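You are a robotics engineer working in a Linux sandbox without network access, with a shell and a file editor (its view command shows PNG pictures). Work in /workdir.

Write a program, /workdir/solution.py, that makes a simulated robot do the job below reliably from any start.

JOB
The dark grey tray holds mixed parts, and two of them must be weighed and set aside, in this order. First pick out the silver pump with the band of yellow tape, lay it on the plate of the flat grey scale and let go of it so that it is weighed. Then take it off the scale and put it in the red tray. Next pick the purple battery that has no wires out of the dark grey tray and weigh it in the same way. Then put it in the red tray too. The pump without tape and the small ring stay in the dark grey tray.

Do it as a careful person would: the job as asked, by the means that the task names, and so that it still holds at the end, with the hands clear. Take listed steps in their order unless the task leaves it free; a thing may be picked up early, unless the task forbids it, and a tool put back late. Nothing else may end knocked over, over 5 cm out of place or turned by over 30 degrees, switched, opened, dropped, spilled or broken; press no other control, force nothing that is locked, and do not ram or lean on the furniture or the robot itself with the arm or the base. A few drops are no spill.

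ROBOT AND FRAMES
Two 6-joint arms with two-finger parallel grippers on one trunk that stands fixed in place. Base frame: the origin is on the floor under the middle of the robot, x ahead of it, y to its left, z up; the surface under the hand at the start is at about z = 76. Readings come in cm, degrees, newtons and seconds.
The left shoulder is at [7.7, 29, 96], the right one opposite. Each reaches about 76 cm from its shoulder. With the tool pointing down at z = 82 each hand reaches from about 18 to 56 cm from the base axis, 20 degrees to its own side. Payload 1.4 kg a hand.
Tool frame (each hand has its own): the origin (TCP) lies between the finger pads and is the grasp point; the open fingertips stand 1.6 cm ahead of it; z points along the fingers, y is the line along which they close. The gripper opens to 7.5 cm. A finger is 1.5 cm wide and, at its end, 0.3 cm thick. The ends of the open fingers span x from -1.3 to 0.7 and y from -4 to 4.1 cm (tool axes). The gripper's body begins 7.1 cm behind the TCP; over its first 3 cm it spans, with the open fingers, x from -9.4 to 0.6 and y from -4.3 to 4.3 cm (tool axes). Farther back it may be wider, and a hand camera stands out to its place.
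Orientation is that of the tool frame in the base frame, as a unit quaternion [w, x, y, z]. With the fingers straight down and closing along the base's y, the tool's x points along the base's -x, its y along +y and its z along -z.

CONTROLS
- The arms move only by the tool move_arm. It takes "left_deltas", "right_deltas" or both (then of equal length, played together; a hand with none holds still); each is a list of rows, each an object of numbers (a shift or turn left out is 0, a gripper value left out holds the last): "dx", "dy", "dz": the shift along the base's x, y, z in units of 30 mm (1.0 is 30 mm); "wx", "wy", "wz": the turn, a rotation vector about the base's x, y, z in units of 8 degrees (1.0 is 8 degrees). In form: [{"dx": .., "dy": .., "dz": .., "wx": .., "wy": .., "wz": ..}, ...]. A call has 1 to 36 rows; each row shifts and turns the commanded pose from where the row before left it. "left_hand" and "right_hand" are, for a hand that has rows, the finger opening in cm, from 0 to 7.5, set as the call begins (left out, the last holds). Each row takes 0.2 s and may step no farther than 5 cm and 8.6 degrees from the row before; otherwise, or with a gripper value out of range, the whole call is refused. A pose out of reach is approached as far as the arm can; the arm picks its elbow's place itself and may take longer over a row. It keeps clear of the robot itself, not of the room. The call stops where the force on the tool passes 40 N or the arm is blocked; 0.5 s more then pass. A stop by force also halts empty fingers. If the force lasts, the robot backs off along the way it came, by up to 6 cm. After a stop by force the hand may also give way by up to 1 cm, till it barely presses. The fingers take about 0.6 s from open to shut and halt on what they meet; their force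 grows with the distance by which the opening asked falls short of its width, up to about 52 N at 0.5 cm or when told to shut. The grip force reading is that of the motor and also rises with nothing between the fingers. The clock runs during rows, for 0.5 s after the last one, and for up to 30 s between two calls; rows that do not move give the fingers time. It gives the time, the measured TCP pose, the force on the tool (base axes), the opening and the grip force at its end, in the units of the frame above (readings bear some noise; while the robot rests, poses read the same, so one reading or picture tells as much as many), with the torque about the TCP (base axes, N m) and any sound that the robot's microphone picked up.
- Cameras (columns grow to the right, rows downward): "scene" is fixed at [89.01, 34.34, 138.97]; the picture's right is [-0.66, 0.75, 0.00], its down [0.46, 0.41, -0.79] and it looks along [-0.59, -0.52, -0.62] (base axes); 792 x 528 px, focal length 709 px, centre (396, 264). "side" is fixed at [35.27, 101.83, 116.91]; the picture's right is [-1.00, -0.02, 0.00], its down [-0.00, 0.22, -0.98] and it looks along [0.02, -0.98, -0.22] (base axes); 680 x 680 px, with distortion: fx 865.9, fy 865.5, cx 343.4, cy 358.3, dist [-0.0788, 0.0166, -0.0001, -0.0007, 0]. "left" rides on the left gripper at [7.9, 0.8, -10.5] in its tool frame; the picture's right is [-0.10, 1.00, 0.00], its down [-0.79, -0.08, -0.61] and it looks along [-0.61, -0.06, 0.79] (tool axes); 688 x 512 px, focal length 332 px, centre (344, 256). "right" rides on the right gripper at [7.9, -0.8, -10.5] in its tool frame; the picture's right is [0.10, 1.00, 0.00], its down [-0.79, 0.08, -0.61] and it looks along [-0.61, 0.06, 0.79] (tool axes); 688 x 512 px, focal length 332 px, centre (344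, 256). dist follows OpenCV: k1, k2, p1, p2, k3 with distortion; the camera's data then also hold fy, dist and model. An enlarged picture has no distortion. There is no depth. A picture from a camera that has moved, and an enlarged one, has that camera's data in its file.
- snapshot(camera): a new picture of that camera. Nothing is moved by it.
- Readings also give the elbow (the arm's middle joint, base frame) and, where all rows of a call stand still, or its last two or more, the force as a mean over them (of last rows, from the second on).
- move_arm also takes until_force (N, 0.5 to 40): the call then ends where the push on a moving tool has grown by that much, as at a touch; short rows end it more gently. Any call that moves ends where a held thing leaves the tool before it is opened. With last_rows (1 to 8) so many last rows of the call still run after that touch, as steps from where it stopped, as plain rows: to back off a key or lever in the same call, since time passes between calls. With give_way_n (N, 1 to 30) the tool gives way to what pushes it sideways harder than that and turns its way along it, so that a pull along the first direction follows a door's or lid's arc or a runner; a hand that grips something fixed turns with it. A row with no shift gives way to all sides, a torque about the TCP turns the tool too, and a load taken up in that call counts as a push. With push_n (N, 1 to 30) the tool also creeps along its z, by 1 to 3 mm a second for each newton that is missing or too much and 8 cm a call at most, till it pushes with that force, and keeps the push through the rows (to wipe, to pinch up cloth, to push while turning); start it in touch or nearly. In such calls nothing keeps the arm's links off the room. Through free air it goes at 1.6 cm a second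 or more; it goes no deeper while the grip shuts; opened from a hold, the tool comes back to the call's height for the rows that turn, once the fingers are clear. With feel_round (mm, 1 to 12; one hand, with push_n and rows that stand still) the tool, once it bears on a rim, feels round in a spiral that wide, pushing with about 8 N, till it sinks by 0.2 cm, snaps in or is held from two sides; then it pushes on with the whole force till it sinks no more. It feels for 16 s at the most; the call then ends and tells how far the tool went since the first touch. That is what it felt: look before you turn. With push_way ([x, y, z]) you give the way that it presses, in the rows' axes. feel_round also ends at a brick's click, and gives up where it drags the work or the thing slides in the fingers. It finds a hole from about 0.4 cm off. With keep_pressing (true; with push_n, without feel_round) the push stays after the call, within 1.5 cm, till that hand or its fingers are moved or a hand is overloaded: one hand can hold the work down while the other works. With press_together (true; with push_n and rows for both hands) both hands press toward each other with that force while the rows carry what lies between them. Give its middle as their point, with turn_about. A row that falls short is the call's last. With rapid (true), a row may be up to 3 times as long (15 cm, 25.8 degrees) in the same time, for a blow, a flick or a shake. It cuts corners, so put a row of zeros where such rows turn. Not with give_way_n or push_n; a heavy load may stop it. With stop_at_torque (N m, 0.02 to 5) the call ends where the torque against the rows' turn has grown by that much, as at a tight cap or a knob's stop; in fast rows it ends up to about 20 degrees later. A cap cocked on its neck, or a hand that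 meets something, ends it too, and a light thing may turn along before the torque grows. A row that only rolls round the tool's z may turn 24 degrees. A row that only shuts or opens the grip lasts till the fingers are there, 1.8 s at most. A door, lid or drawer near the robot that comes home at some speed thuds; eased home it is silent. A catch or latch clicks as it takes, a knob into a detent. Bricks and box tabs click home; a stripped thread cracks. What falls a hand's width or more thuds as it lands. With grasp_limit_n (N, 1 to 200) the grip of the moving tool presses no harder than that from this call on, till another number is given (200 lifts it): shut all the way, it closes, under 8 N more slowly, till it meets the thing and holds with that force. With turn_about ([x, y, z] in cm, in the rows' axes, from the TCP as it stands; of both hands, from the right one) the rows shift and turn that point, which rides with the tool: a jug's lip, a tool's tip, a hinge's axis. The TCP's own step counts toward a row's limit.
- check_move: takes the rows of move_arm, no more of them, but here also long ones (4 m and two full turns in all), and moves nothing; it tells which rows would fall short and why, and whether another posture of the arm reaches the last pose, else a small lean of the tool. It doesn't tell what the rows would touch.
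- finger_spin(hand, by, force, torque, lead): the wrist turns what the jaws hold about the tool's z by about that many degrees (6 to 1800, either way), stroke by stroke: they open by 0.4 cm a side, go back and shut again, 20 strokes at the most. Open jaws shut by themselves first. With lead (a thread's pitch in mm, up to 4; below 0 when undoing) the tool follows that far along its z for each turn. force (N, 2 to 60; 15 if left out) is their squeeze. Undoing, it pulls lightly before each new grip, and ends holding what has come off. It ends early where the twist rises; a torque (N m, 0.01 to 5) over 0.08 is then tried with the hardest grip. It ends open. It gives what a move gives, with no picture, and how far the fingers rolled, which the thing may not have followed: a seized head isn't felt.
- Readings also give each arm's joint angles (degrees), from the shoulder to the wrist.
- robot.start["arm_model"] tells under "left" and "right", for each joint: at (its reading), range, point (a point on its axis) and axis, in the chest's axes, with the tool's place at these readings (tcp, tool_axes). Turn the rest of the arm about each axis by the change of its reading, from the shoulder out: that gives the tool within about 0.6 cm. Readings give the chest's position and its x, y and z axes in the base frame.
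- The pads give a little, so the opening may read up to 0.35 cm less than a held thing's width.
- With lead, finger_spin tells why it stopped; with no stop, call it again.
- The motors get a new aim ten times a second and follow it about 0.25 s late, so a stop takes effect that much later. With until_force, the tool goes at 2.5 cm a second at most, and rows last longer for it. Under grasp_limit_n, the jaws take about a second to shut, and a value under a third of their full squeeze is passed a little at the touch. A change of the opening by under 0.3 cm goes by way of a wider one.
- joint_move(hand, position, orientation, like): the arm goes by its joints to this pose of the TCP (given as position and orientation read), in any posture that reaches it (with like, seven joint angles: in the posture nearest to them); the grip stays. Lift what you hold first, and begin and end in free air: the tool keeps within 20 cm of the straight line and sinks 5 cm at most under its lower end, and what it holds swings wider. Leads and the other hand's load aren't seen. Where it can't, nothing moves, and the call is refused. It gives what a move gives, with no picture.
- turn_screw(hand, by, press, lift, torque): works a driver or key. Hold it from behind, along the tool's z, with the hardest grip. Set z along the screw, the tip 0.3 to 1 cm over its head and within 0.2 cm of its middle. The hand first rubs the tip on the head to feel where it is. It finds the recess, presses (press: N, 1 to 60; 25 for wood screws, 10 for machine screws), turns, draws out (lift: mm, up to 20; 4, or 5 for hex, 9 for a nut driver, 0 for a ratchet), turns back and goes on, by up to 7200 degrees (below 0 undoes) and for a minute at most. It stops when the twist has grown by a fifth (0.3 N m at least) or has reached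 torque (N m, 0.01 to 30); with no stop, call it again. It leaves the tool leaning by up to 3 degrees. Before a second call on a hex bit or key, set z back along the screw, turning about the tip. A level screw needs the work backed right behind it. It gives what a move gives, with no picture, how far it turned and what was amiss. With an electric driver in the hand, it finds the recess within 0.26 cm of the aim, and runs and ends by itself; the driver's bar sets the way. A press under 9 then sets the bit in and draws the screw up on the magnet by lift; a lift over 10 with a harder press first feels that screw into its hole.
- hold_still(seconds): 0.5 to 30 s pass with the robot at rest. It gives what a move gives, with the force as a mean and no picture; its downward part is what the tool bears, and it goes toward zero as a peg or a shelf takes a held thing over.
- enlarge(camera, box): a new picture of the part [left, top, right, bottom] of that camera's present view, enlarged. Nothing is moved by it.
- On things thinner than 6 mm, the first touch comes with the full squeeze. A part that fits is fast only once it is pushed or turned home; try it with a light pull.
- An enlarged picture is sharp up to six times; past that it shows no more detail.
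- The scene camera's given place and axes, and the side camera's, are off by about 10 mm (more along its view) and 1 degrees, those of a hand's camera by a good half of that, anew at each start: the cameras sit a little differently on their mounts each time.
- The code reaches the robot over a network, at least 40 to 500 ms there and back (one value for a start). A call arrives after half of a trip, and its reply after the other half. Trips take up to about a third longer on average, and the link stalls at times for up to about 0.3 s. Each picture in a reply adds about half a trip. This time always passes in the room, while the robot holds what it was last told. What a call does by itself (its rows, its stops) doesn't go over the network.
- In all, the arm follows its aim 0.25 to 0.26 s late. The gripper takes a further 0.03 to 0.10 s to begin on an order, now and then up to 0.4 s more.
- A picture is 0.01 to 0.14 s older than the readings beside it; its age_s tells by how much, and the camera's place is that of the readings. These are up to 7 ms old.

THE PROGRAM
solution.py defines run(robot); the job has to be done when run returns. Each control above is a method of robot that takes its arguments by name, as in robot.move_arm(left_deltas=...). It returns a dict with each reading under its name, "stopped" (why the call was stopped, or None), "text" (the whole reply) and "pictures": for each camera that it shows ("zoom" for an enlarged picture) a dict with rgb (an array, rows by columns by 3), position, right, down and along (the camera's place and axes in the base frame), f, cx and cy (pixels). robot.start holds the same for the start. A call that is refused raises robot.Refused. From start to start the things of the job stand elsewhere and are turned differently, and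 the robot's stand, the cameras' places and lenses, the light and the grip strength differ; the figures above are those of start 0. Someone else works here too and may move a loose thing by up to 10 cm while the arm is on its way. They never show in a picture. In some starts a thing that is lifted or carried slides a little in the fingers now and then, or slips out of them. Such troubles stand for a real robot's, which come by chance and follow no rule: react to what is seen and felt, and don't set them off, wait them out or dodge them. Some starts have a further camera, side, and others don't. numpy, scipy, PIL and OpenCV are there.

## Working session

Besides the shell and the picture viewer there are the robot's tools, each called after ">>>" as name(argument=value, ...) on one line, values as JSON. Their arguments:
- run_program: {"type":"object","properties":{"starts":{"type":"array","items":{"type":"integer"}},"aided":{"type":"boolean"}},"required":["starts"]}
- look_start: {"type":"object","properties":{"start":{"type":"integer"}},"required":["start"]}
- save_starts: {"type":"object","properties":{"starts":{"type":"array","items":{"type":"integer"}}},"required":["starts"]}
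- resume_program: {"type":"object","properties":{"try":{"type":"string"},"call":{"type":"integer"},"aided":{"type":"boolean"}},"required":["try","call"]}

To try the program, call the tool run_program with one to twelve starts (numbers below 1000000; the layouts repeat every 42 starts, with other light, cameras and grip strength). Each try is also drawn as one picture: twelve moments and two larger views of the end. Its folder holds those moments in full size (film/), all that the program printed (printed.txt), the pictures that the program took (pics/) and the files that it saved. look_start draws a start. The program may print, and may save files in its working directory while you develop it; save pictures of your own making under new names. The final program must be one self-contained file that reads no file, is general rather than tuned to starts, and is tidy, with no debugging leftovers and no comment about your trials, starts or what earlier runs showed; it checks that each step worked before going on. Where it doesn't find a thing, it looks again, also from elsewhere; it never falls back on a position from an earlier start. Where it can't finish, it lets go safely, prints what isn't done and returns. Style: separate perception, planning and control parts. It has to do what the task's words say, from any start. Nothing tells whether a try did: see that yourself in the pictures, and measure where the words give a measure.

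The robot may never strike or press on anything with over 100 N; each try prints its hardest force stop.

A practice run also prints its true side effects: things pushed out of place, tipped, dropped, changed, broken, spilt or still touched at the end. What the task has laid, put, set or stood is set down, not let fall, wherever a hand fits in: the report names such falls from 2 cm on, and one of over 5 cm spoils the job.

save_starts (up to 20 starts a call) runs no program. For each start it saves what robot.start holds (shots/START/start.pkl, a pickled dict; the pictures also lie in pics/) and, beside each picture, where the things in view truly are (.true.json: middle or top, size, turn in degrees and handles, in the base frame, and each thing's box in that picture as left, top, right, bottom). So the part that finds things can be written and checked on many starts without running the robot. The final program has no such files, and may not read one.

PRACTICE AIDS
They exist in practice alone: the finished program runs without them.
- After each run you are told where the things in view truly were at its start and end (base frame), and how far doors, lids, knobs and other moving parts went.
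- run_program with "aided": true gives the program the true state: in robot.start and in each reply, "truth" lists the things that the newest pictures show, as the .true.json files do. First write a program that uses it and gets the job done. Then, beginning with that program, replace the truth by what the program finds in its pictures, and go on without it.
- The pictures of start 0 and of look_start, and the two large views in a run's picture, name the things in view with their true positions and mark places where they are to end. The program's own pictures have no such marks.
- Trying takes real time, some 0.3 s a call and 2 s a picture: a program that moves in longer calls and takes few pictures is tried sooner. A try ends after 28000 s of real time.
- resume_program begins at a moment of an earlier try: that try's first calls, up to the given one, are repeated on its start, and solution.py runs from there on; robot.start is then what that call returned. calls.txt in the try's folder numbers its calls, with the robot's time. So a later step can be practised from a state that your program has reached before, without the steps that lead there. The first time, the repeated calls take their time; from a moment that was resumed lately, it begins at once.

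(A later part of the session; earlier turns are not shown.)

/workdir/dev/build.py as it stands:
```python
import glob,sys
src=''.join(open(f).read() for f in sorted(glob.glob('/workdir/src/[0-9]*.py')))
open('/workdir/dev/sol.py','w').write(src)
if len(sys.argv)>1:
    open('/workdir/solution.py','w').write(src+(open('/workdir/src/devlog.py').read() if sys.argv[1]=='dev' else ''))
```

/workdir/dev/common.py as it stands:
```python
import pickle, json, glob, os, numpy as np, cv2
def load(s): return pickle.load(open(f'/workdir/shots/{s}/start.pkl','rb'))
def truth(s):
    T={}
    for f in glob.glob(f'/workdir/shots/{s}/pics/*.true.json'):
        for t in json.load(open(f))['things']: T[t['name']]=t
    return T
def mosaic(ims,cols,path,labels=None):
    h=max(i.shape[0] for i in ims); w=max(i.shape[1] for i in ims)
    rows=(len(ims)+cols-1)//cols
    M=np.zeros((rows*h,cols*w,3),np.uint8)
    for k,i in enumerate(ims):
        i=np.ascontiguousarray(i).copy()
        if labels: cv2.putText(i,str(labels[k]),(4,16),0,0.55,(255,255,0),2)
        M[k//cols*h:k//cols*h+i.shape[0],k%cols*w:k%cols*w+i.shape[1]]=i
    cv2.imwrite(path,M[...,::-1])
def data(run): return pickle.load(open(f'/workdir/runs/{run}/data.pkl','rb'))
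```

View /tmp/a.png

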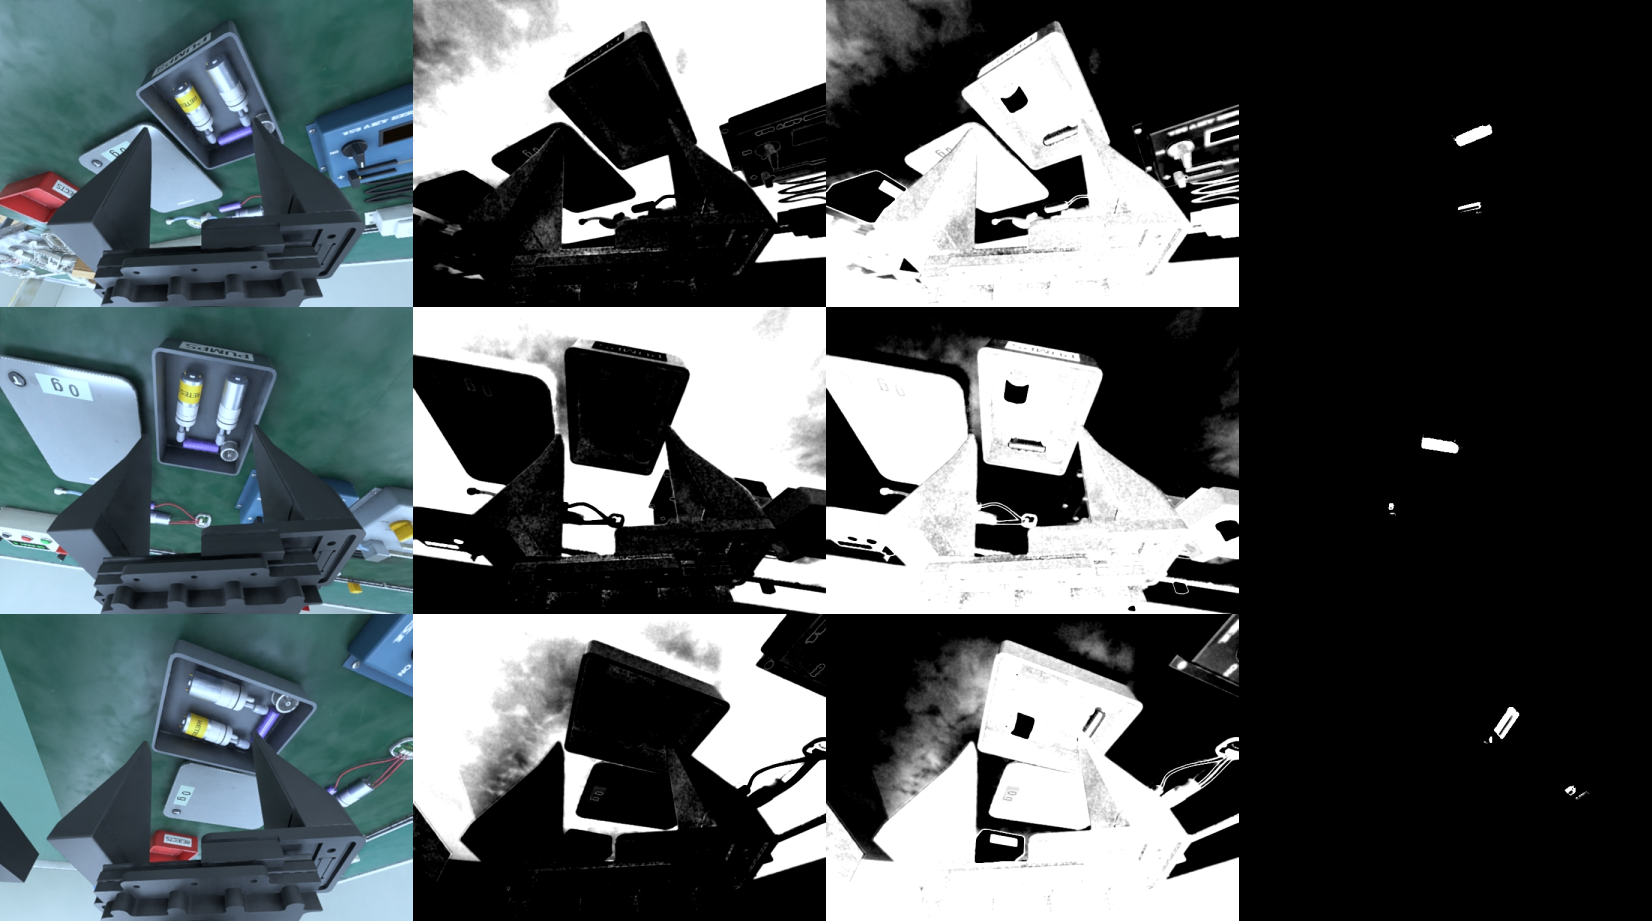

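```bash
cd /workdir/dev; python3 build.py final; cd /workdir; rm -rf src_v11; cp -r src src_v11; cp solution.py src_v11/solution_048.py; awk 'length>120' solution.py | wc -l; wc -l solution.py; python3 -c "import solution; print('ok')"; diff src_v10/solution_043.py solution.py; rm -rf __pycache__
```

```text
0
1794 solution.py
ok
343a344,345
> # The ratios of blue to green that the grey gripper may show before a camera's colour cast is made up for.
> MILD_CAST = (0.86, 0.99)
347c349
<     """A hand camera's picture, with its edges and colours."""
---
>     """A hand camera's picture, with its edges and colours. The gains of red, green and blue balance its white."""
350c352,353
<     def __init__(self, shot):
---
>     def __init__(self, shot, gains=(1, 1, 1)):
>         self.gains = np.float32(gains)
371a375,378
>     def balanced(self):
>         """Red, green and blue without the camera's cast. They are cut off alike, so that glare stays white."""
>         return cv2.split(np.minimum(self.smooth * self.gains, 255 * self.gains.min()))
> 
387c394
<         r, g, b = cv2.split(self.smooth)
---
>         r, g, b = self.balanced()
548a556,563
>         self.gains = self._white_balance(picture)
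> 
>     def _white_balance(self, picture):
>         """The gains that make the gripper look grey."""
>         _, green, blue = picture.smooth[picture.cover(inv(self.mount), gripper_lumps(WIDE_OPEN), 0)].T
>         cast = np.median((blue + 1) / (green + 1))
>         excess = cast / np.clip(cast, *MILD_CAST)
>         return excess, 1, 1 / excess
788c803
<         r, g, b = cv2.split(picture.smooth)
---
>         r, g, b = picture.balanced()
1236,1237c1251,1252
<         self.first_picture = Picture(start['pictures'][name])
<         self.eye = Eye(self.read, self.first_picture)
---
>         self.eye = Eye(self.read, Picture(start['pictures'][name]))
>         self.first_picture = Picture(start['pictures'][name], self.eye.gains)
1257c1272
<         return Picture(self.robot.snapshot(camera=self.name)['pictures'][self.name])
---
>         return Picture(self.robot.snapshot(camera=self.name)['pictures'][self.name], self.eye.gains)
1260c1275
<         return Picture(self.robot.enlarge(camera=self.name, box=box)['pictures']['zoom'])
---
>         return Picture(self.robot.enlarge(camera=self.name, box=box)['pictures']['zoom'], self.eye.gains)
```

>>> run_program(starts=[777123,10002,10006,10014,6708,10022,10032,7639])

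```text
start 777123: the program ran to its end; ended at 346 s after 275 calls; force stops 0; side effects: none; picture: runs/053_start777123/film.png
truly, at the start (base frame, cm): yellow-taped pump middle [45.0, 4.5, 77.5], turned -4.0 degrees; bench scale pan top [54.8, -10.0, 77.8], turned -90.0 degrees; reject tray middle [47.0, -36.4, 78.0], turned 172.0 degrees; bare battery cell middle [50.4, 6.9, 77.0], turned -89.0 degrees; bare pump middle [44.4, 9.6, 77.5], turned 0.0 degrees; bench scale tare button middle [44.4, -15.5, 77.9], slid to -0.0 (shut 0.0, open 0.2); pump tray middle [45.0, 7.0, 78.0], turned -90.0 degrees; spare bottle collar middle [50.6, 11.1, 77.1], turned -90.0 degrees; bench scale middle [53.0, -10.0, 76.9], turned -90.0 degrees; charger power switch middle [57.6, 20.0, 80.5], turned to 0.0 degrees (shut 0.0, open 90.0); charger contact slide middle [64.0, 28.6, 81.4], slid to 1.6 (shut 0.0, open 1.6)
truly, at the end (base frame, cm): yellow-taped pump middle [48.4, -36.2, 77.5], turned 67.0 degrees; bench scale pan top [54.8, -10.0, 77.8], turned -90.0 degrees; reject tray middle [47.0, -36.4, 78.0], turned 172.0 degrees; bare battery cell middle [44.9, -33.8, 77.0], turned -113.0 degrees; tester vent valve middle [57.6, 41.3, 80.9], turned to 0.0 degrees (shut 0.0, open 90.0); tester run button middle [57.6, 46.7, 80.2], slid to -0.0 (shut 0.0, open 0.3); bench scale tare button middle [44.4, -15.5, 77.9], slid to -0.0 (shut 0.0, open 0.2); charger power switch middle [57.6, 20.0, 80.5], turned to 0.0 degrees (shut 0.0, open 90.0); bare pump middle [44.4, 9.6, 77.5], turned 0.0 degrees; charger contact slide middle [64.0, 28.6, 81.4], slid to 1.6 (shut 0.0, open 1.6); spare bottle collar middle [50.6, 11.1, 77.1], turned -90.0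 degrees; pump tray middle [45.0, 7.0, 78.0], turned -90.0 degrees
truly, parts that move: bench scale tare button slides from 0 (shut) to 2 (open) mm: -0 at the start, -0 to -0 on the way, -0 at the end; charger power switch turns from 0 (shut) to 90 (open) degrees: 0 at the start, 0 to 0 on the way, 0 at the end; charger contact slide slides from 0 (shut) to 16 (open) mm: 16 at the start, 16 to 16 on the way, 16 at the end; tester vent valve turns from 0 (shut) to 90 (open) degrees: 0 at the start, 0 to 0 on the way, 0 at the end; tester run button slides from 0 (shut) to 3 (open) mm: -0 at the start, -0 to -0 on the way, -0 at the end; tester clamp slide slides from 0 (shut) to 20 (open) mm: 20 at the start, 20 to 20 on the way, 20 at the end; red stop button slides from 0 (shut) to 3 (open) mm: -0 at the start, -0 to -0 on the way, -0 at the end; counter zero button slides from 0 (shut) to 3 (open) mm: -0 at the start, -0 to -0 on the way, -0 at the end

start 10002: the program ran to its end; ended at 335 s after 276 calls; force stops 0; side effects: none; picture: runs/053_start10002/film.png
truly, at the start (base frame, cm): yellow-taped pump middle [45.0, 14.5, 77.5], turned -4.0 degrees; bench scale pan top [54.8, 0.0, 77.8], turned -90.0 degrees; reject tray middle [57.7, -18.5, 78.0], turned -67.0 degrees; bare battery cell middle [50.4, 16.9, 77.0], turned -89.0 degrees; bare pump middle [44.4, 19.6, 77.5], turned 0.0 degrees; pump tray middle [45.0, 17.0, 78.0], turned -90.0 degrees; bench scale tare button middle [44.4, -5.5, 77.9], slid to -0.0 (shut 0.0, open 0.2); spare bottle collar middle [50.6, 21.1, 77.1], turned -90.0 degrees; bench scale middle [53.0, 0.0, 76.9], turned -90.0 degrees; charger power switch middle [57.6, 30.0, 80.5], turned to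 0.0 degrees (shut 0.0, open 90.0); black cell lead middle [69.2, 10.6, 76.3]
truly, at the end (base frame, cm): yellow-taped pump middle [57.8, -17.3, 77.5], turned 22.0 degrees; bench scale pan top [54.8, 0.0, 77.8], turned -90.0 degrees; reject tray middle [57.7, -18.5, 78.0], turned -67.0 degrees; bare battery cell middle [59.6, -20.7, 77.0], turned -157.0 degrees; bare pump middle [44.4, 19.6, 77.5], turned 0.0 degrees; pump tray middle [45.0, 17.0, 78.0], turned -90.0 degrees; charger power switch middle [57.6, 30.0, 80.5], turned to 0.0 degrees (shut 0.0, open 90.0); spare bottle collar middle [50.6, 21.1, 77.1], turned -90.0 degrees; charger contact slide middle [64.0, 38.6, 81.4], slid to 1.6 (shut 0.0, open 1.6); bench scale tare button middle [44.4, -5.5, 77.9], slid to -0.0 (shut 0.0, open 0.2)
truly, parts that move: bench scale tare button slides from 0 (shut) to 2 (open) mm: -0 at the start, -0 to -0 on the way, -0 at the end; charger power switch turns from 0 (shut) to 90 (open) degrees: 0 at the start, 0 to 0 on the way, 0 at the end; tester vent valve turns from 0 (shut) to 90 (open) degrees: 0 at the start, 0 to 0 on the way, 0 at the end; charger contact slide slides from 0 (shut) to 16 (open) mm: 16 at the start, 16 to 16 on the way, 16 at the end; green start button slides from 0 (shut) to 3 (open) mm: -0 at the start, -0 to -0 on the way, -0 at the end; red stop button slides from 0 (shut) to 3 (open) mm: -0 at the start, -0 to -0 on the way, -0 at the end; line mains switch turns from 0 (shut) to 90 (open) degrees: 90 at the start, 90 to 90 on the way, 90 at the end; tester run button slides from 0 (shut) to 3 (open) mm: -0 at the start, -0 to -0 on the way, -0 at the end

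start 10006: the program ran to its end; ended at 420 s after 305 calls; force stops 0; side effects: none; picture: runs/053_start10006/film.png
truly, at the start (base frame, cm): yellow-taped pump middle [45.0, 4.5, 77.5], turned -4.0 degrees; bench scale pan top [54.8, -10.0, 77.8], turned -90.0 degrees; reject tray middle [37.7, -35.3, 78.0], turned -121.0 degrees; bare battery cell middle [50.4, 6.9, 77.0], turned -89.0 degrees; bench scale tare button middle [44.4, -15.5, 77.9], slid to -0.0 (shut 0.0, open 0.2); tester vent valve middle [57.6, 41.3, 80.9], turned to 0.0 degrees (shut 0.0, open 90.0); tester run button middle [57.6, 46.7, 80.2], slid to -0.0 (shut 0.0, open 0.3); bench scale middle [53.0, -10.0, 76.9], turned -90.0 degrees; charger power switch middle [57.6, 20.0, 80.5], turned to 0.0 degrees (shut 0.0, open 90.0); charger contact slide middle [64.0, 28.6, 81.4], slid to 1.6 (shut 0.0, open 1.6); bare pump middle [44.4, 9.6, 77.5], turned 0.0 degrees; pump tray middle [45.0, 7.0, 78.0], turned -90.0 degrees; tester clamp slide middle [65.2, 56.4, 81.9], slid to 2.0 (shut 0.0, open 2.0); spare bottle collar middle [50.6, 11.1, 77.1], turned -90.0 degrees
truly, at the end (base frame, cm): yellow-taped pump middle [37.5, -36.4, 77.5], turned -32.0 degrees; bench scale pan top [54.8, -10.0, 77.8], turned -90.0 degrees; reject tray middle [37.7, -35.3, 78.0], turned -121.0 degrees; bare battery cell middle [40.9, -34.1, 77.0], turned 149.0 degrees; tester vent valve middle [57.6, 41.3, 80.9], turned to 0.0 degrees (shut 0.0, open 90.0); tester run button middle [57.6, 46.7, 80.2], slid to -0.0 (shut 0.0, open 0.3); bench scale tare button middle [44.4, -15.5, 77.9], slid to -0.0 (shut 0.0, open 0.2); charger power switch middle [57.6, 20.0, 80.5],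 turned to 0.0 degrees (shut 0.0, open 90.0); bare pump middle [44.4, 9.6, 77.5], turned 0.0 degrees; charger contact slide middle [64.0, 28.6, 81.4], slid to 1.6 (shut 0.0, open 1.6); spare bottle collar middle [50.6, 11.1, 77.1], turned -90.0 degrees; tester clamp slide middle [65.2, 56.4, 81.9], slid to 2.0 (shut 0.0, open 2.0); pump tray middle [45.0, 7.0, 78.0], turned -90.0 degrees
truly, parts that move: bench scale tare button slides from 0 (shut) to 2 (open) mm: -0 at the start, -0 to -0 on the way, -0 at the end; tester vent valve turns from 0 (shut) to 90 (open) degrees: 0 at the start, 0 to 0 on the way, 0 at the end; tester run button slides from 0 (shut) to 3 (open) mm: -0 at the start, -0 to -0 on the way, -0 at the end; charger power switch turns from 0 (shut) to 90 (open) degrees: 0 at the start, 0 to 0 on the way, 0 at the end; charger contact slide slides from 0 (shut) to 16 (open) mm: 16 at the start, 16 to 16 on the way, 16 at the end; tester clamp slide slides from 0 (shut) to 20 (open) mm: 20 at the start, 20 to 20 on the way, 20 at the end
Trying anew with the bare battery: it is not where it was

start 10014: the program ran to its end; ended at 443 s after 278 calls; force stops 0; side effects: none; picture: runs/053_start10014/film.png
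truly, at the start (base frame, cm): yellow-taped pump middle [45.0, 4.5, 77.5], turned -4.0 degrees; bench scale pan top [54.8, -10.0, 77.8], turned -90.0 degrees; reject tray middle [47.8, -40.2, 78.0], turned -55.0 degrees; bare battery cell middle [50.4, 6.9, 77.0], turned -89.0 degrees; bench scale tare button middle [44.4, -15.5, 77.9], slid to -0.0 (shut 0.0, open 0.2); tester vent valve middle [57.6, 41.3, 80.9], turned to 0.0 degrees (shut 0.0, open 90.0); bench scale middle [53.0, -10.0, 76.9], turned -90.0 degrees; tester run button middle [57.6, 46.7, 80.2], slid to -0.0 (shut 0.0, open 0.3); pump tray middle [45.0, 7.0, 78.0], turned -90.0 degrees; charger power switch middle [57.6, 20.0, 80.5], turned to 0.0 degrees (shut 0.0, open 90.0); charger contact slide middle [64.0, 28.6, 81.4], slid to 1.6 (shut 0.0, open 1.6); bare pump middle [44.4, 9.6, 77.5], turned 0.0 degrees; tester clamp slide middle [65.2, 56.4, 81.9], slid to 2.0 (shut 0.0, open 2.0); spare bottle collar middle [50.6, 11.1, 77.1], turned -90.0 degrees
truly, at the end (base frame, cm): yellow-taped pump middle [47.4, -39.3, 77.5], turned 34.0 degrees; bench scale pan top [54.8, -10.0, 77.8], turned -90.0 degrees; reject tray middle [47.8, -40.2, 78.0], turned -55.0 degrees; bare battery cell middle [47.5, -43.7, 77.0], turned -146.0 degrees; tester vent valve middle [57.6, 41.3, 80.9], turned to 0.0 degrees (shut 0.0, open 90.0); tester run button middle [57.6, 46.7, 80.2], slid to -0.0 (shut 0.0, open 0.3); bench scale tare button middle [44.4, -15.5, 77.9], slid to -0.0 (shut 0.0, open 0.2); bare pump middle [44.4, 9.6, 77.5], turned 0.0 degrees; charger power switch middle [57.6, 20.0, 80.5], turned to 0.0 degrees (shut 0.0, open 90.0); charger contact slide middle [64.0, 28.6, 81.4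], slid to 1.6 (shut 0.0, open 1.6); spare bottle collar middle [50.6, 11.1, 77.1], turned -90.0 degrees; pump tray middle [45.0, 7.0, 78.0], turned -90.0 degrees
truly, parts that move: bench scale tare button slides from 0 (shut) to 2 (open) mm: -0 at the start, -0 to -0 on the way, -0 at the end; tester vent valve turns from 0 (shut) to 90 (open) degrees: 0 at the start, 0 to 0 on the way, 0 at the end; tester run button slides from 0 (shut) to 3 (open) mm: -0 at the start, -0 to -0 on the way, -0 at the end; charger power switch turns from 0 (shut) to 90 (open) degrees: 0 at the start, 0 to 0 on the way, 0 at the end; charger contact slide slides from 0 (shut) to 16 (open) mm: 16 at the start, 16 to 16 on the way, 16 at the end; tester clamp slide slides from 0 (shut) to 20 (open) mm: 20 at the start, 20 to 20 on the way, 20 at the end; counter zero button slides from 0 (shut) to 3 (open) mm: -0 at the start, -0 to -0 on the way, -0 at the end; red stop button slides from 0 (shut) to 3 (open) mm: -0 at the start, -0 to -0 on the way, -0 at the end

start 6708: the program ran to its end; ended at 376 s after 274 calls; force stops 0; side effects: none; picture: runs/053_start6708/film.png
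truly, at the start (base frame, cm): yellow-taped pump middle [50.0, 14.5, 77.5], turned -4.0 degrees; bench scale pan top [59.8, 0.0, 77.8], turned -90.0 degrees; reject tray middle [55.6, -24.6, 78.0], turned 83.0 degrees; bare battery cell middle [55.4, 16.9, 77.0], turned -89.0 degrees; bench scale tare button middle [49.4, -5.5, 77.9], slid to -0.0 (shut 0.0, open 0.2); bench scale middle [58.0, 0.0, 76.9], turned -90.0 degrees; bare pump middle [49.4, 19.6, 77.5], turned 0.0 degrees; tester vent valve middle [62.6, 51.3, 80.9], turned to 0.0 degrees (shut 0.0, open 90.0); tester run button middle [62.6, 56.7, 80.2], slid to -0.0 (shut 0.0, open 0.3); pump tray middle [50.0, 17.0, 78.0], turned -90.0 degrees; charger power switch middle [62.6, 30.0, 80.5], turned to 0.0 degrees (shut 0.0, open 90.0); spare bottle collar middle [55.6, 21.1, 77.1], turned -90.0 degrees
truly, at the end (base frame, cm): yellow-taped pump middle [55.9, -25.7, 77.5], turned -7.0 degrees; bench scale pan top [59.8, 0.0, 77.8], turned -90.0 degrees; reject tray middle [55.6, -24.6, 78.0], turned 83.0 degrees; bare battery cell middle [53.4, -21.8, 77.0], turned 173.0 degrees; bare pump middle [49.4, 19.6, 77.5], turned 0.0 degrees; pump tray middle [50.0, 17.0, 78.0], turned -90.0 degrees; spare bottle collar middle [55.6, 21.1, 77.1], turned -90.0 degrees; charger power switch middle [62.6, 30.0, 80.5], turned to 0.0 degrees (shut 0.0, open 90.0); charger contact slide middle [69.0, 38.6, 81.4], slid to 1.6 (shut 0.0, open 1.6)
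truly, parts that move: bench scale tare button slides from 0 (shut) to 2 (open) mm: -0 at the start, -0 to -0 on the way, -0 at the end; tester vent valve turns from 0 (shut) to 90 (open) degrees: 0 at the start, 0 to 0 on the way, 0 at the end; tester run button slides from 0 (shut) to 3 (open) mm: -0 at the start, -0 to -0 on the way, -0 at the end; charger power switch turns from 0 (shut) to 90 (open) degrees: 0 at the start, 0 to 0 on the way, 0 at the end; charger contact slide slides from 0 (shut) to 16 (open) mm: 16 at the start, 16 to 16 on the way, 16 at the end; red stop button slides from 0 (shut) to 3 (open) mm: -0 at the start, -0 to -0 on the way, -0 at the end; counter zero button slides from 0 (shut) to 3 (open) mm: -0 at the start, -0 to -0 on the way, -0 at the end; green start button slides from 0 (shut) to 3 (open) mm: -0 at the start, -0 to -0 on the way, -0 at the end
Trying anew with the taped pump: it is not where it was

start 10022: the program ran to its end; ended at 376 s after 281 calls; force stops 0; side effects: none; picture: runs/053_start10022/film.png
truly, at the start (base frame, cm): yellow-taped pump middle [50.0, 4.5, 77.5], turned -4.0 degrees; bench scale pan top [59.8, -10.0, 77.8], turned -90.0 degrees; reject tray middle [37.3, -33.6, 78.0], turned -117.0 degrees; bare battery cell middle [55.4, 6.9, 77.0], turned -89.0 degrees; bench scale tare button middle [49.4, -15.5, 77.9], slid to -0.0 (shut 0.0, open 0.2); tester vent valve middle [62.6, 41.3, 80.9], turned to 0.0 degrees (shut 0.0, open 90.0); tester run button middle [62.6, 46.7, 80.2], slid to -0.0 (shut 0.0, open 0.3); bench scale middle [58.0, -10.0, 76.9], turned -90.0 degrees; pump tray middle [50.0, 7.0, 78.0], turned -90.0 degrees; bare pump middle [49.4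, 9.6, 77.5], turned 0.0 degrees
truly, at the end (base frame, cm): yellow-taped pump middle [37.3, -34.9, 77.5], turned -28.0 degrees; bench scale pan top [59.8, -10.0, 77.8], turned -90.0 degrees; reject tray middle [37.3, -33.6, 78.0], turned -117.0 degrees; bare battery cell middle [40.7, -32.5, 77.0], turned 153.0 degrees; bench scale tare button middle [49.4, -15.5, 77.9], slid to -0.0 (shut 0.0, open 0.2); tester vent valve middle [62.6, 41.3, 80.9], turned to 0.0 degrees (shut 0.0, open 90.0); tester run button middle [62.6, 46.7, 80.2], slid to -0.0 (shut 0.0, open 0.3); bare pump middle [49.4, 9.6, 77.5], turned 0.0 degrees; charger power switch middle [62.6, 20.0, 80.5], turned to 0.0 degrees (shut 0.0, open 90.0)
truly, parts that move: bench scale tare button slides from 0 (shut) to 2 (open) mm: -0 at the start, -0 to -0 on the way, -0 at the end; tester vent valve turns from 0 (shut) to 90 (open) degrees: 0 at the start, 0 to 0 on the way, 0 at the end; tester run button slides from 0 (shut) to 3 (open) mm: -0 at the start, -0 to -0 on the way, -0 at the end; charger power switch turns from 0 (shut) to 90 (open) degrees: 0 at the start, 0 to 0 on the way, 0 at the end; charger contact slide slides from 0 (shut) to 16 (open) mm: 16 at the start, 16 to 16 on the way, 16 at the end

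start 10032: the program ran to its end; ended at 370 s after 283 calls; force stops 0; side effects: none; picture: runs/053_start10032/film.png
truly, at the start (base frame, cm): yellow-taped pump middle [45.0, 9.5, 77.5], turned -4.0 degrees; bench scale pan top [54.8, -5.0, 77.8], turned -90.0 degrees; reject tray middle [54.1, -29.5, 78.0], turned 10.0 degrees; bare battery cell middle [50.4, 11.9, 77.0], turned -89.0 degrees; bench scale tare button middle [44.4, -10.5, 77.9], slid to -0.0 (shut 0.0, open 0.2); bench scale middle [53.0, -5.0, 76.9], turned -90.0 degrees; tester vent valve middle [57.6, 46.3, 80.9], turned to 0.0 degrees (shut 0.0, open 90.0); pump tray middle [45.0, 12.0, 78.0], turned -90.0 degrees; tester run button middle [57.6, 51.7, 80.2], slid to -0.0 (shut 0.0, open 0.3); bare pump middle [44.4, 14.6, 77.5], turned 0.0 degrees; charger power switch middle [57.6, 25.0, 80.5], turned to 0.0 degrees (shut 0.0, open 90.0); spare bottle collar middle [50.6, 16.1, 77.1], turned -90.0 degrees; charger contact slide middle [64.0, 33.6, 81.4], slid to 1.6 (shut 0.0, open 1.6)
truly, at the end (base frame, cm): yellow-taped pump middle [53.3, -30.1, 77.5], turned -80.0 degrees; bench scale pan top [54.8, -5.0, 77.8], turned -90.0 degrees; reject tray middle [54.1, -29.5, 78.0], turned 10.0 degrees; bare battery cell middle [56.1, -26.7, 77.0], turned 100.0 degrees; tester vent valve middle [57.6, 46.3, 80.9], turned to 0.0 degrees (shut 0.0, open 90.0); bare pump middle [44.4, 14.6, 77.5], turned 0.0 degrees; tester run button middle [57.6, 51.7, 80.2], slid to -0.0 (shut 0.0, open 0.3); charger power switch middle [57.6, 25.0, 80.5], turned to 0.0 degrees (shut 0.0, open 90.0); pump tray middle [45.0, 12.0, 78.0], turned -90.0 degrees; spare bottle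 collar middle [50.6, 16.1, 77.1], turned -90.0 degrees; bench scale tare button middle [44.4, -10.5, 77.9], slid to -0.0 (shut 0.0, open 0.2); charger contact slide middle [64.0, 33.6, 81.4], slid to 1.6 (shut 0.0, open 1.6)
truly, parts that move: bench scale tare button slides from 0 (shut) to 2 (open) mm: -0 at the start, -0 to -0 on the way, -0 at the end; tester vent valve turns from 0 (shut) to 90 (open) degrees: 0 at the start, 0 to 0 on the way, 0 at the end; tester run button slides from 0 (shut) to 3 (open) mm: -0 at the start, -0 to -0 on the way, -0 at the end; charger power switch turns from 0 (shut) to 90 (open) degrees: 0 at the start, 0 to 0 on the way, 0 at the end; charger contact slide slides from 0 (shut) to 16 (open) mm: 16 at the start, 16 to 16 on the way, 16 at the end; red stop button slides from 0 (shut) to 3 (open) mm: -0 at the start, -0 to -0 on the way, -0 at the end; counter zero button slides from 0 (shut) to 3 (open) mm: -0 at the start, -0 to -0 on the way, -0 at the end; green start button slides from 0 (shut) to 3 (open) mm: -0 at the start, -0 to -0 on the way, -0 at the end

start 7639: the program ran to its end; ended at 376 s after 278 calls; force stops 0; side effects: none; picture: runs/053_start7639/film.png
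truly, at the start (base frame, cm): yellow-taped pump middle [45.0, 9.5, 77.5], turned -4.0 degrees; bench scale pan top [54.8, -5.0, 77.8], turned -90.0 degrees; reject tray middle [44.2, -36.7, 78.0], turned -93.0 degrees; bare battery cell middle [50.4, 11.9, 77.0], turned -89.0 degrees; bench scale tare button middle [44.4, -10.5, 77.9], slid to -0.0 (shut 0.0, open 0.2); bench scale middle [53.0, -5.0, 76.9], turned -90.0 degrees; tester vent valve middle [57.6, 46.3, 80.9], turned to 0.0 degrees (shut 0.0, open 90.0); tester run button middle [57.6, 51.7, 80.2], slid to -0.0 (shut 0.0, open 0.3); bare pump middle [44.4, 14.6, 77.5], turned 0.0 degrees; charger power switch middle [57.6, 25.0, 80.5], turned to 0.0 degrees (shut 0.0, open 90.0); pump tray middle [45.0, 12.0, 78.0], turned -90.0 degrees; charger contact slide middle [64.0, 33.6, 81.4], slid to 1.6 (shut 0.0, open 1.6); laid-out set's intake weight middle [69.9, -15.8, 76.7], turned 90.0 degrees; spare bottle collar middle [50.6, 16.1, 77.1], turned -90.0 degrees
truly, at the end (base frame, cm): yellow-taped pump middle [44.5, -35.6, 77.5], turned 176.0 degrees; bench scale pan top [54.8, -5.0, 77.8], turned -90.0 degrees; reject tray middle [44.2, -36.7, 78.0], turned -93.0 degrees; bare battery cell middle [41.6, -39.1, 77.0], turned 177.0 degrees; tester vent valve middle [57.6, 46.3, 80.9], turned to 0.0 degrees (shut 0.0, open 90.0); tester run button middle [57.6, 51.7, 80.2], slid to -0.0 (shut 0.0, open 0.3); bare pump middle [44.4, 14.6, 77.5], turned 0.0 degrees; charger power switch middle [57.6, 25.0, 80.5], turned to 0.0 degrees (shut 0.0, open 90.0); pump tray middle [45.0, 12.0, 78.0], turned -90.0 degrees; bench scale tare button middle [44.4, -10.5, 77.9], slid to -0.0 (shut 0.0,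 open 0.2); spare bottle collar middle [50.6, 16.1, 77.1], turned -90.0 degrees; charger contact slide middle [64.0, 33.6, 81.4], slid to 1.6 (shut 0.0, open 1.6)
truly, parts that move: bench scale tare button slides from 0 (shut) to 2 (open) mm: -0 at the start, -0 to -0 on the way, -0 at the end; tester vent valve turns from 0 (shut) to 90 (open) degrees: 0 at the start, 0 to 0 on the way, 0 at the end; tester run button slides from 0 (shut) to 3 (open) mm: -0 at the start, -0 to -0 on the way, -0 at the end; charger power switch turns from 0 (shut) to 90 (open) degrees: 0 at the start, 0 to 0 on the way, 0 at the end; charger contact slide slides from 0 (shut) to 16 (open) mm: 16 at the start, 16 to 16 on the way, 16 at the end
Trying anew with the bare battery: it is not where it was
```

```bash
cd /workdir/dev; cat wg.py; cat seq2.py; grep -n "not where it was" -B32 -A12 ../solution.py | sed -n 1,140p; ls ../runs/053_start6708/pics | head -100 | tr '\n' ' '
```

```text
"""Mosaic of the pictures taken after each hands-off wait."""
from common import *; import sys,re
ims=[];lab=[];cols=5
for run in sys.argv[1:]:
    d=f'/workdir/runs/{run}'; calls=[l.split() for l in open(d+'/calls.txt')]
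    pics=sorted(p for p in glob.glob(d+'/pics/*.png') if not os.path.basename(p).startswith('000'))
    shots=[k for k,c in enumerate(calls) if c[3] in('snapshot','enlarge')]
    assert len(shots)==len(pics),(run,len(shots),len(pics))
    got=[(pics[shots.index(k+1)],c[1]) for k,c in enumerate(calls) if c[3]=='hold_still' and calls[k-2][3]!='hold_still' and calls[k+2][3]!='hold_still']
    print(run,len(got),[t for _,t in got])
    for k in range(cols):
        if k<len(got):
            im=cv2.imread(got[k][0])[:400,60:628,::-1]; ims.append(cv2.resize(im,(369,260),interpolation=cv2.INTER_AREA)); lab.append(f'{run[9:]} t={got[k][1]}')
        else: ims.append(np.zeros((260,369,3),np.uint8)); lab.append('')
mosaic(ims,cols,'/tmp/a.png',lab)
"""Smaller mosaic of every n-th picture of a run between two times."""
from common import *; import sys
run,t0,t1,n=sys.argv[1],float(sys.argv[2]),float(sys.argv[3]),int(sys.argv[4])
d=f'/workdir/runs/{run}'; calls=[l.split() for l in open(d+'/calls.txt')]
pics=sorted(p for p in glob.glob(d+'/pics/*.png') if not os.path.basename(p).startswith('000'))
shots=[c for c in calls if c[3] in('snapshot','enlarge')]
got=[(p,c) for p,c in zip(pics,shots) if t0<=float(c[1])<=t1][::n]
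mosaic([cv2.resize(cv2.imread(p)[:360,104:584,::-1],(200,150),interpolation=cv2.INTER_AREA) for p,c in got],8,'/tmp/a.png',[f'{c[1]} {p[-9:-4].strip("_")[0]}' for p,c in got])
1547-        self.lift()
1548-        return goal
1549-
1550-    def grip(self, part, grasp):
1551-        self.misses.append(part.place @ grasp.approach)
1552-        self.use(grasp.hand)
1553-        hand = self.hand
1554-        self.approach(part, grasp)
1555-        hand.sink(part.place @ grasp.approach, 0.08)
1556-        hand.ease()
1557-        hand.set_fingers(0)
1558-        if abs(hand.width - 2 * part.grip_half(grasp.hold)) > 0.5:
1559-            hand.set_fingers(grasp.opening)
1560-            raise Setback('the fingers missed it')
1561-        hand.load, hand.hold, self.misses = part, grasp.hold, []
1562-
1563-    def approach(self, part, grasp):
1564-        """Brings the open fingers down to just over the part, looking at it anew at every stage."""
1565-        hand, holder = self.hand, part.holder
1566-        rim = 2 * part.radius if isinstance(holder, Scale) else Tray.height - holder.floor
1567-        nearest = min(self.scene.fixtures, key=lambda each: norm(each.place[:3, 3] - part.place[:3, 3]))
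1568-        anchor = nearest if holder is Bench else holder
1569-
1570-        def target(height=None):
1571-            tool = part.place @ grasp.approach
1572-            return shifted(tool, (height or hand.place[2, 3] - tool[2, 3]) * lift_way(tool))
1573-
1574-        def look(from_above=None):
1575-            picture, on_anchor = hand.look(), inv(anchor.place) @ part.place
1576-            anchored, is_low = hand.eye.track(picture, anchor), from_above is not None
1577-            part.local = inv(holder.place) @ anchor.place @ on_anchor
1578-            if not hand.eye.track_part(picture, part, self.scene.fixtures, anchored, may_be_hidden=is_low):
1579:                raise Setback('it is not where it was')
1580-            if is_low and apart(part.place, from_above)[0] > 1.5:
1581-                raise Setback('it is moving away')
1582-            return part.place
1583-
1584-        hand.travel(target(rim + 3.5), grasp.opening)
1585-        first_seen = look()
1586-        for height, tolerance in ((rim + 0.8, 0.3), (1.8 * part.radius + 0.3, 0.16), (0.7, 0.12)):
1587-            if height > 1:
1588-                hand.nudge(target(height))
1589-            else:
1590-                hand.sink(target(height), 0.15)
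1591-            look(first_seen)
--
1623-            hand.travel(above, level=above[2, 3])
1624-            self.check_load()
1625-            picture = hand.look()
1626-            if not hand.eye.track(picture, goal):
1627-                self.find(goal)
1628-            elif apart(hand.hold, planned)[1] < MOST_SLIDE and not any(
1629-                    self.has_moved(picture, other) for other in self.scene.parts
1630-                    if other is not part and other.holder is goal):
1631-                return spot
1632-        raise Setback(f'the {goal.name} is not as it was')
1633-
1634-    def has_moved(self, picture, part):
1635-        """Whether the picture shows a part at another place in its holder; if so, that place is noted."""
1636-        for each in self.hand.eye.detect_part(picture, part, [part.holder, Bench])[:1]:
1637-            if each.holder is part.holder and norm(each.point - part.place[:2, 3]) > 0.8:
1638-                part.local = each.local
1639-                return True
1640-        return False
1641-
1642-    def lay(self, part, goal):
1643-        hand, spot = self.hand, self.carry(part, goal)
1644-        planned = hand.hold
1645-
1646-        def target(height):
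1647-            return shifted(goal.place @ spot @ hand.hold, height * UP)
1648-
1649-        for stage, height in enumerate((4.6, 2.0) if isinstance(goal, Tray) else (2.0,)):
1650-            hand.nudge(target(height))
1651-            self.check_load(goal if stage else Bench)
1652-            if apart(hand.hold, planned)[1] > MOST_SLIDE:
1653-                raise Setback('it has slid in the fingers')
1654-            if not hand.eye.track(hand.look(), goal) and stage == 0:
1655:                raise Setback(f'the {goal.name} is not where it was')
1656-        if hand.touch_down(target(0)) > 1.2:
1657-            raise Setback('it met something on the way down')
1658-        self.release(goal)
1659-
1660-    def put_back(self):
1661-        """Lays the held part down where it was taken from."""
1662-        hand, part = self.hand, self.hand.load
1663-        tool = part.place @ hand.hold
1664-        above = shifted(tool, (CARRY_LEVEL - BENCH_Z - part.holder.floor) * UP)
1665-        hand.travel(above, level=above[2, 3])
1666-        hand.nudge(shifted(tool, 2 * UP))
1667-        hand.touch_down(tool)
000_left.json 000_left.png 000_right.json 000_right.png 000_scene.json 000_scene.png 000_side.json 000_side.png 002_left.json 002_left.png 005_right.json 005_right.png 008_right.json 008_right.png 010_right.json 010_right.png 013_right.json 013_right.png 015_right.json 015_right.png 019_left.json 019_left.png 022_left.json 022_left.png 024_left.json 024_left.png 027_left.json 027_left.png 028_zoom.json 028_zoom.png 030_left.json 030_left.png 031_zoom.json 031_zoom.png 034_left.json 034_left.png 036_left.json 036_left.png 039_left.json 039_left.png 041_left.json 041_left.png 049_left.json 049_left.png 068_left.json 068_left.png 071_left.json 071_left.png 072_left.json 072_left.png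 075_left.json 075_left.png 076_left.json 076_left.png 085_left.json 085_left.png 087_left.json 087_left.png 089_left.json 089_left.png 096_left.json 096_left.png 098_left.json 098_left.png 101_left.json 101_left.png 105_right.json 105_right.png 107_right.json 107_right.png 109_right.json 109_right.png 112_right.json 112_right.png 114_right.json 114_right.png 122_right.json 122_right.png 140_right.json 140_right.png 142_right.json 142_right.png 143_right.json 143_right.png 146_right.json 146_right.png 147_right.json 147_right.png 149_right.json 149_right.png 150_right.json 150_right.png 158_right.json 158_right.png 160_right.json 160_right.png 162_right.json 162_right.png 168_right.json 168_right.png 
```

```bash
cd /workdir/dev; python3 wg.py 053_start777123 053_start10002 053_start10006 053_start10014 053_start6708 053_start10022; cp /tmp/a.png /tmp/a1.png; python3 wg.py 053_start10032 053_start7639; cp /tmp/a.png /tmp/a2.png
```

```text
053_start777123 5 ['104.7', '170.9', '251.0', '330.6', '335.7']
053_start10002 5 ['104.1', '177.8', '249.5', '319.1', '324.1']
053_start10006 5 ['155.6', '238.7', '320.3', '404.2', '409.7']
053_start10014 5 ['138.4', '225.7', '329.3', '423.9', '430.5']
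053_start6708 5 ['112.0', '194.5', '272.7', '358.8', '364.7']
053_start10022 5 ['116.7', '189.6', '280.7', '358.5', '364.2']
053_start10032 5 ['101.6', '186.6', '263.7', '353.2', '358.4']
053_start7639 5 ['111.4', '189.2', '278.4', '359.3', '364.9']
```

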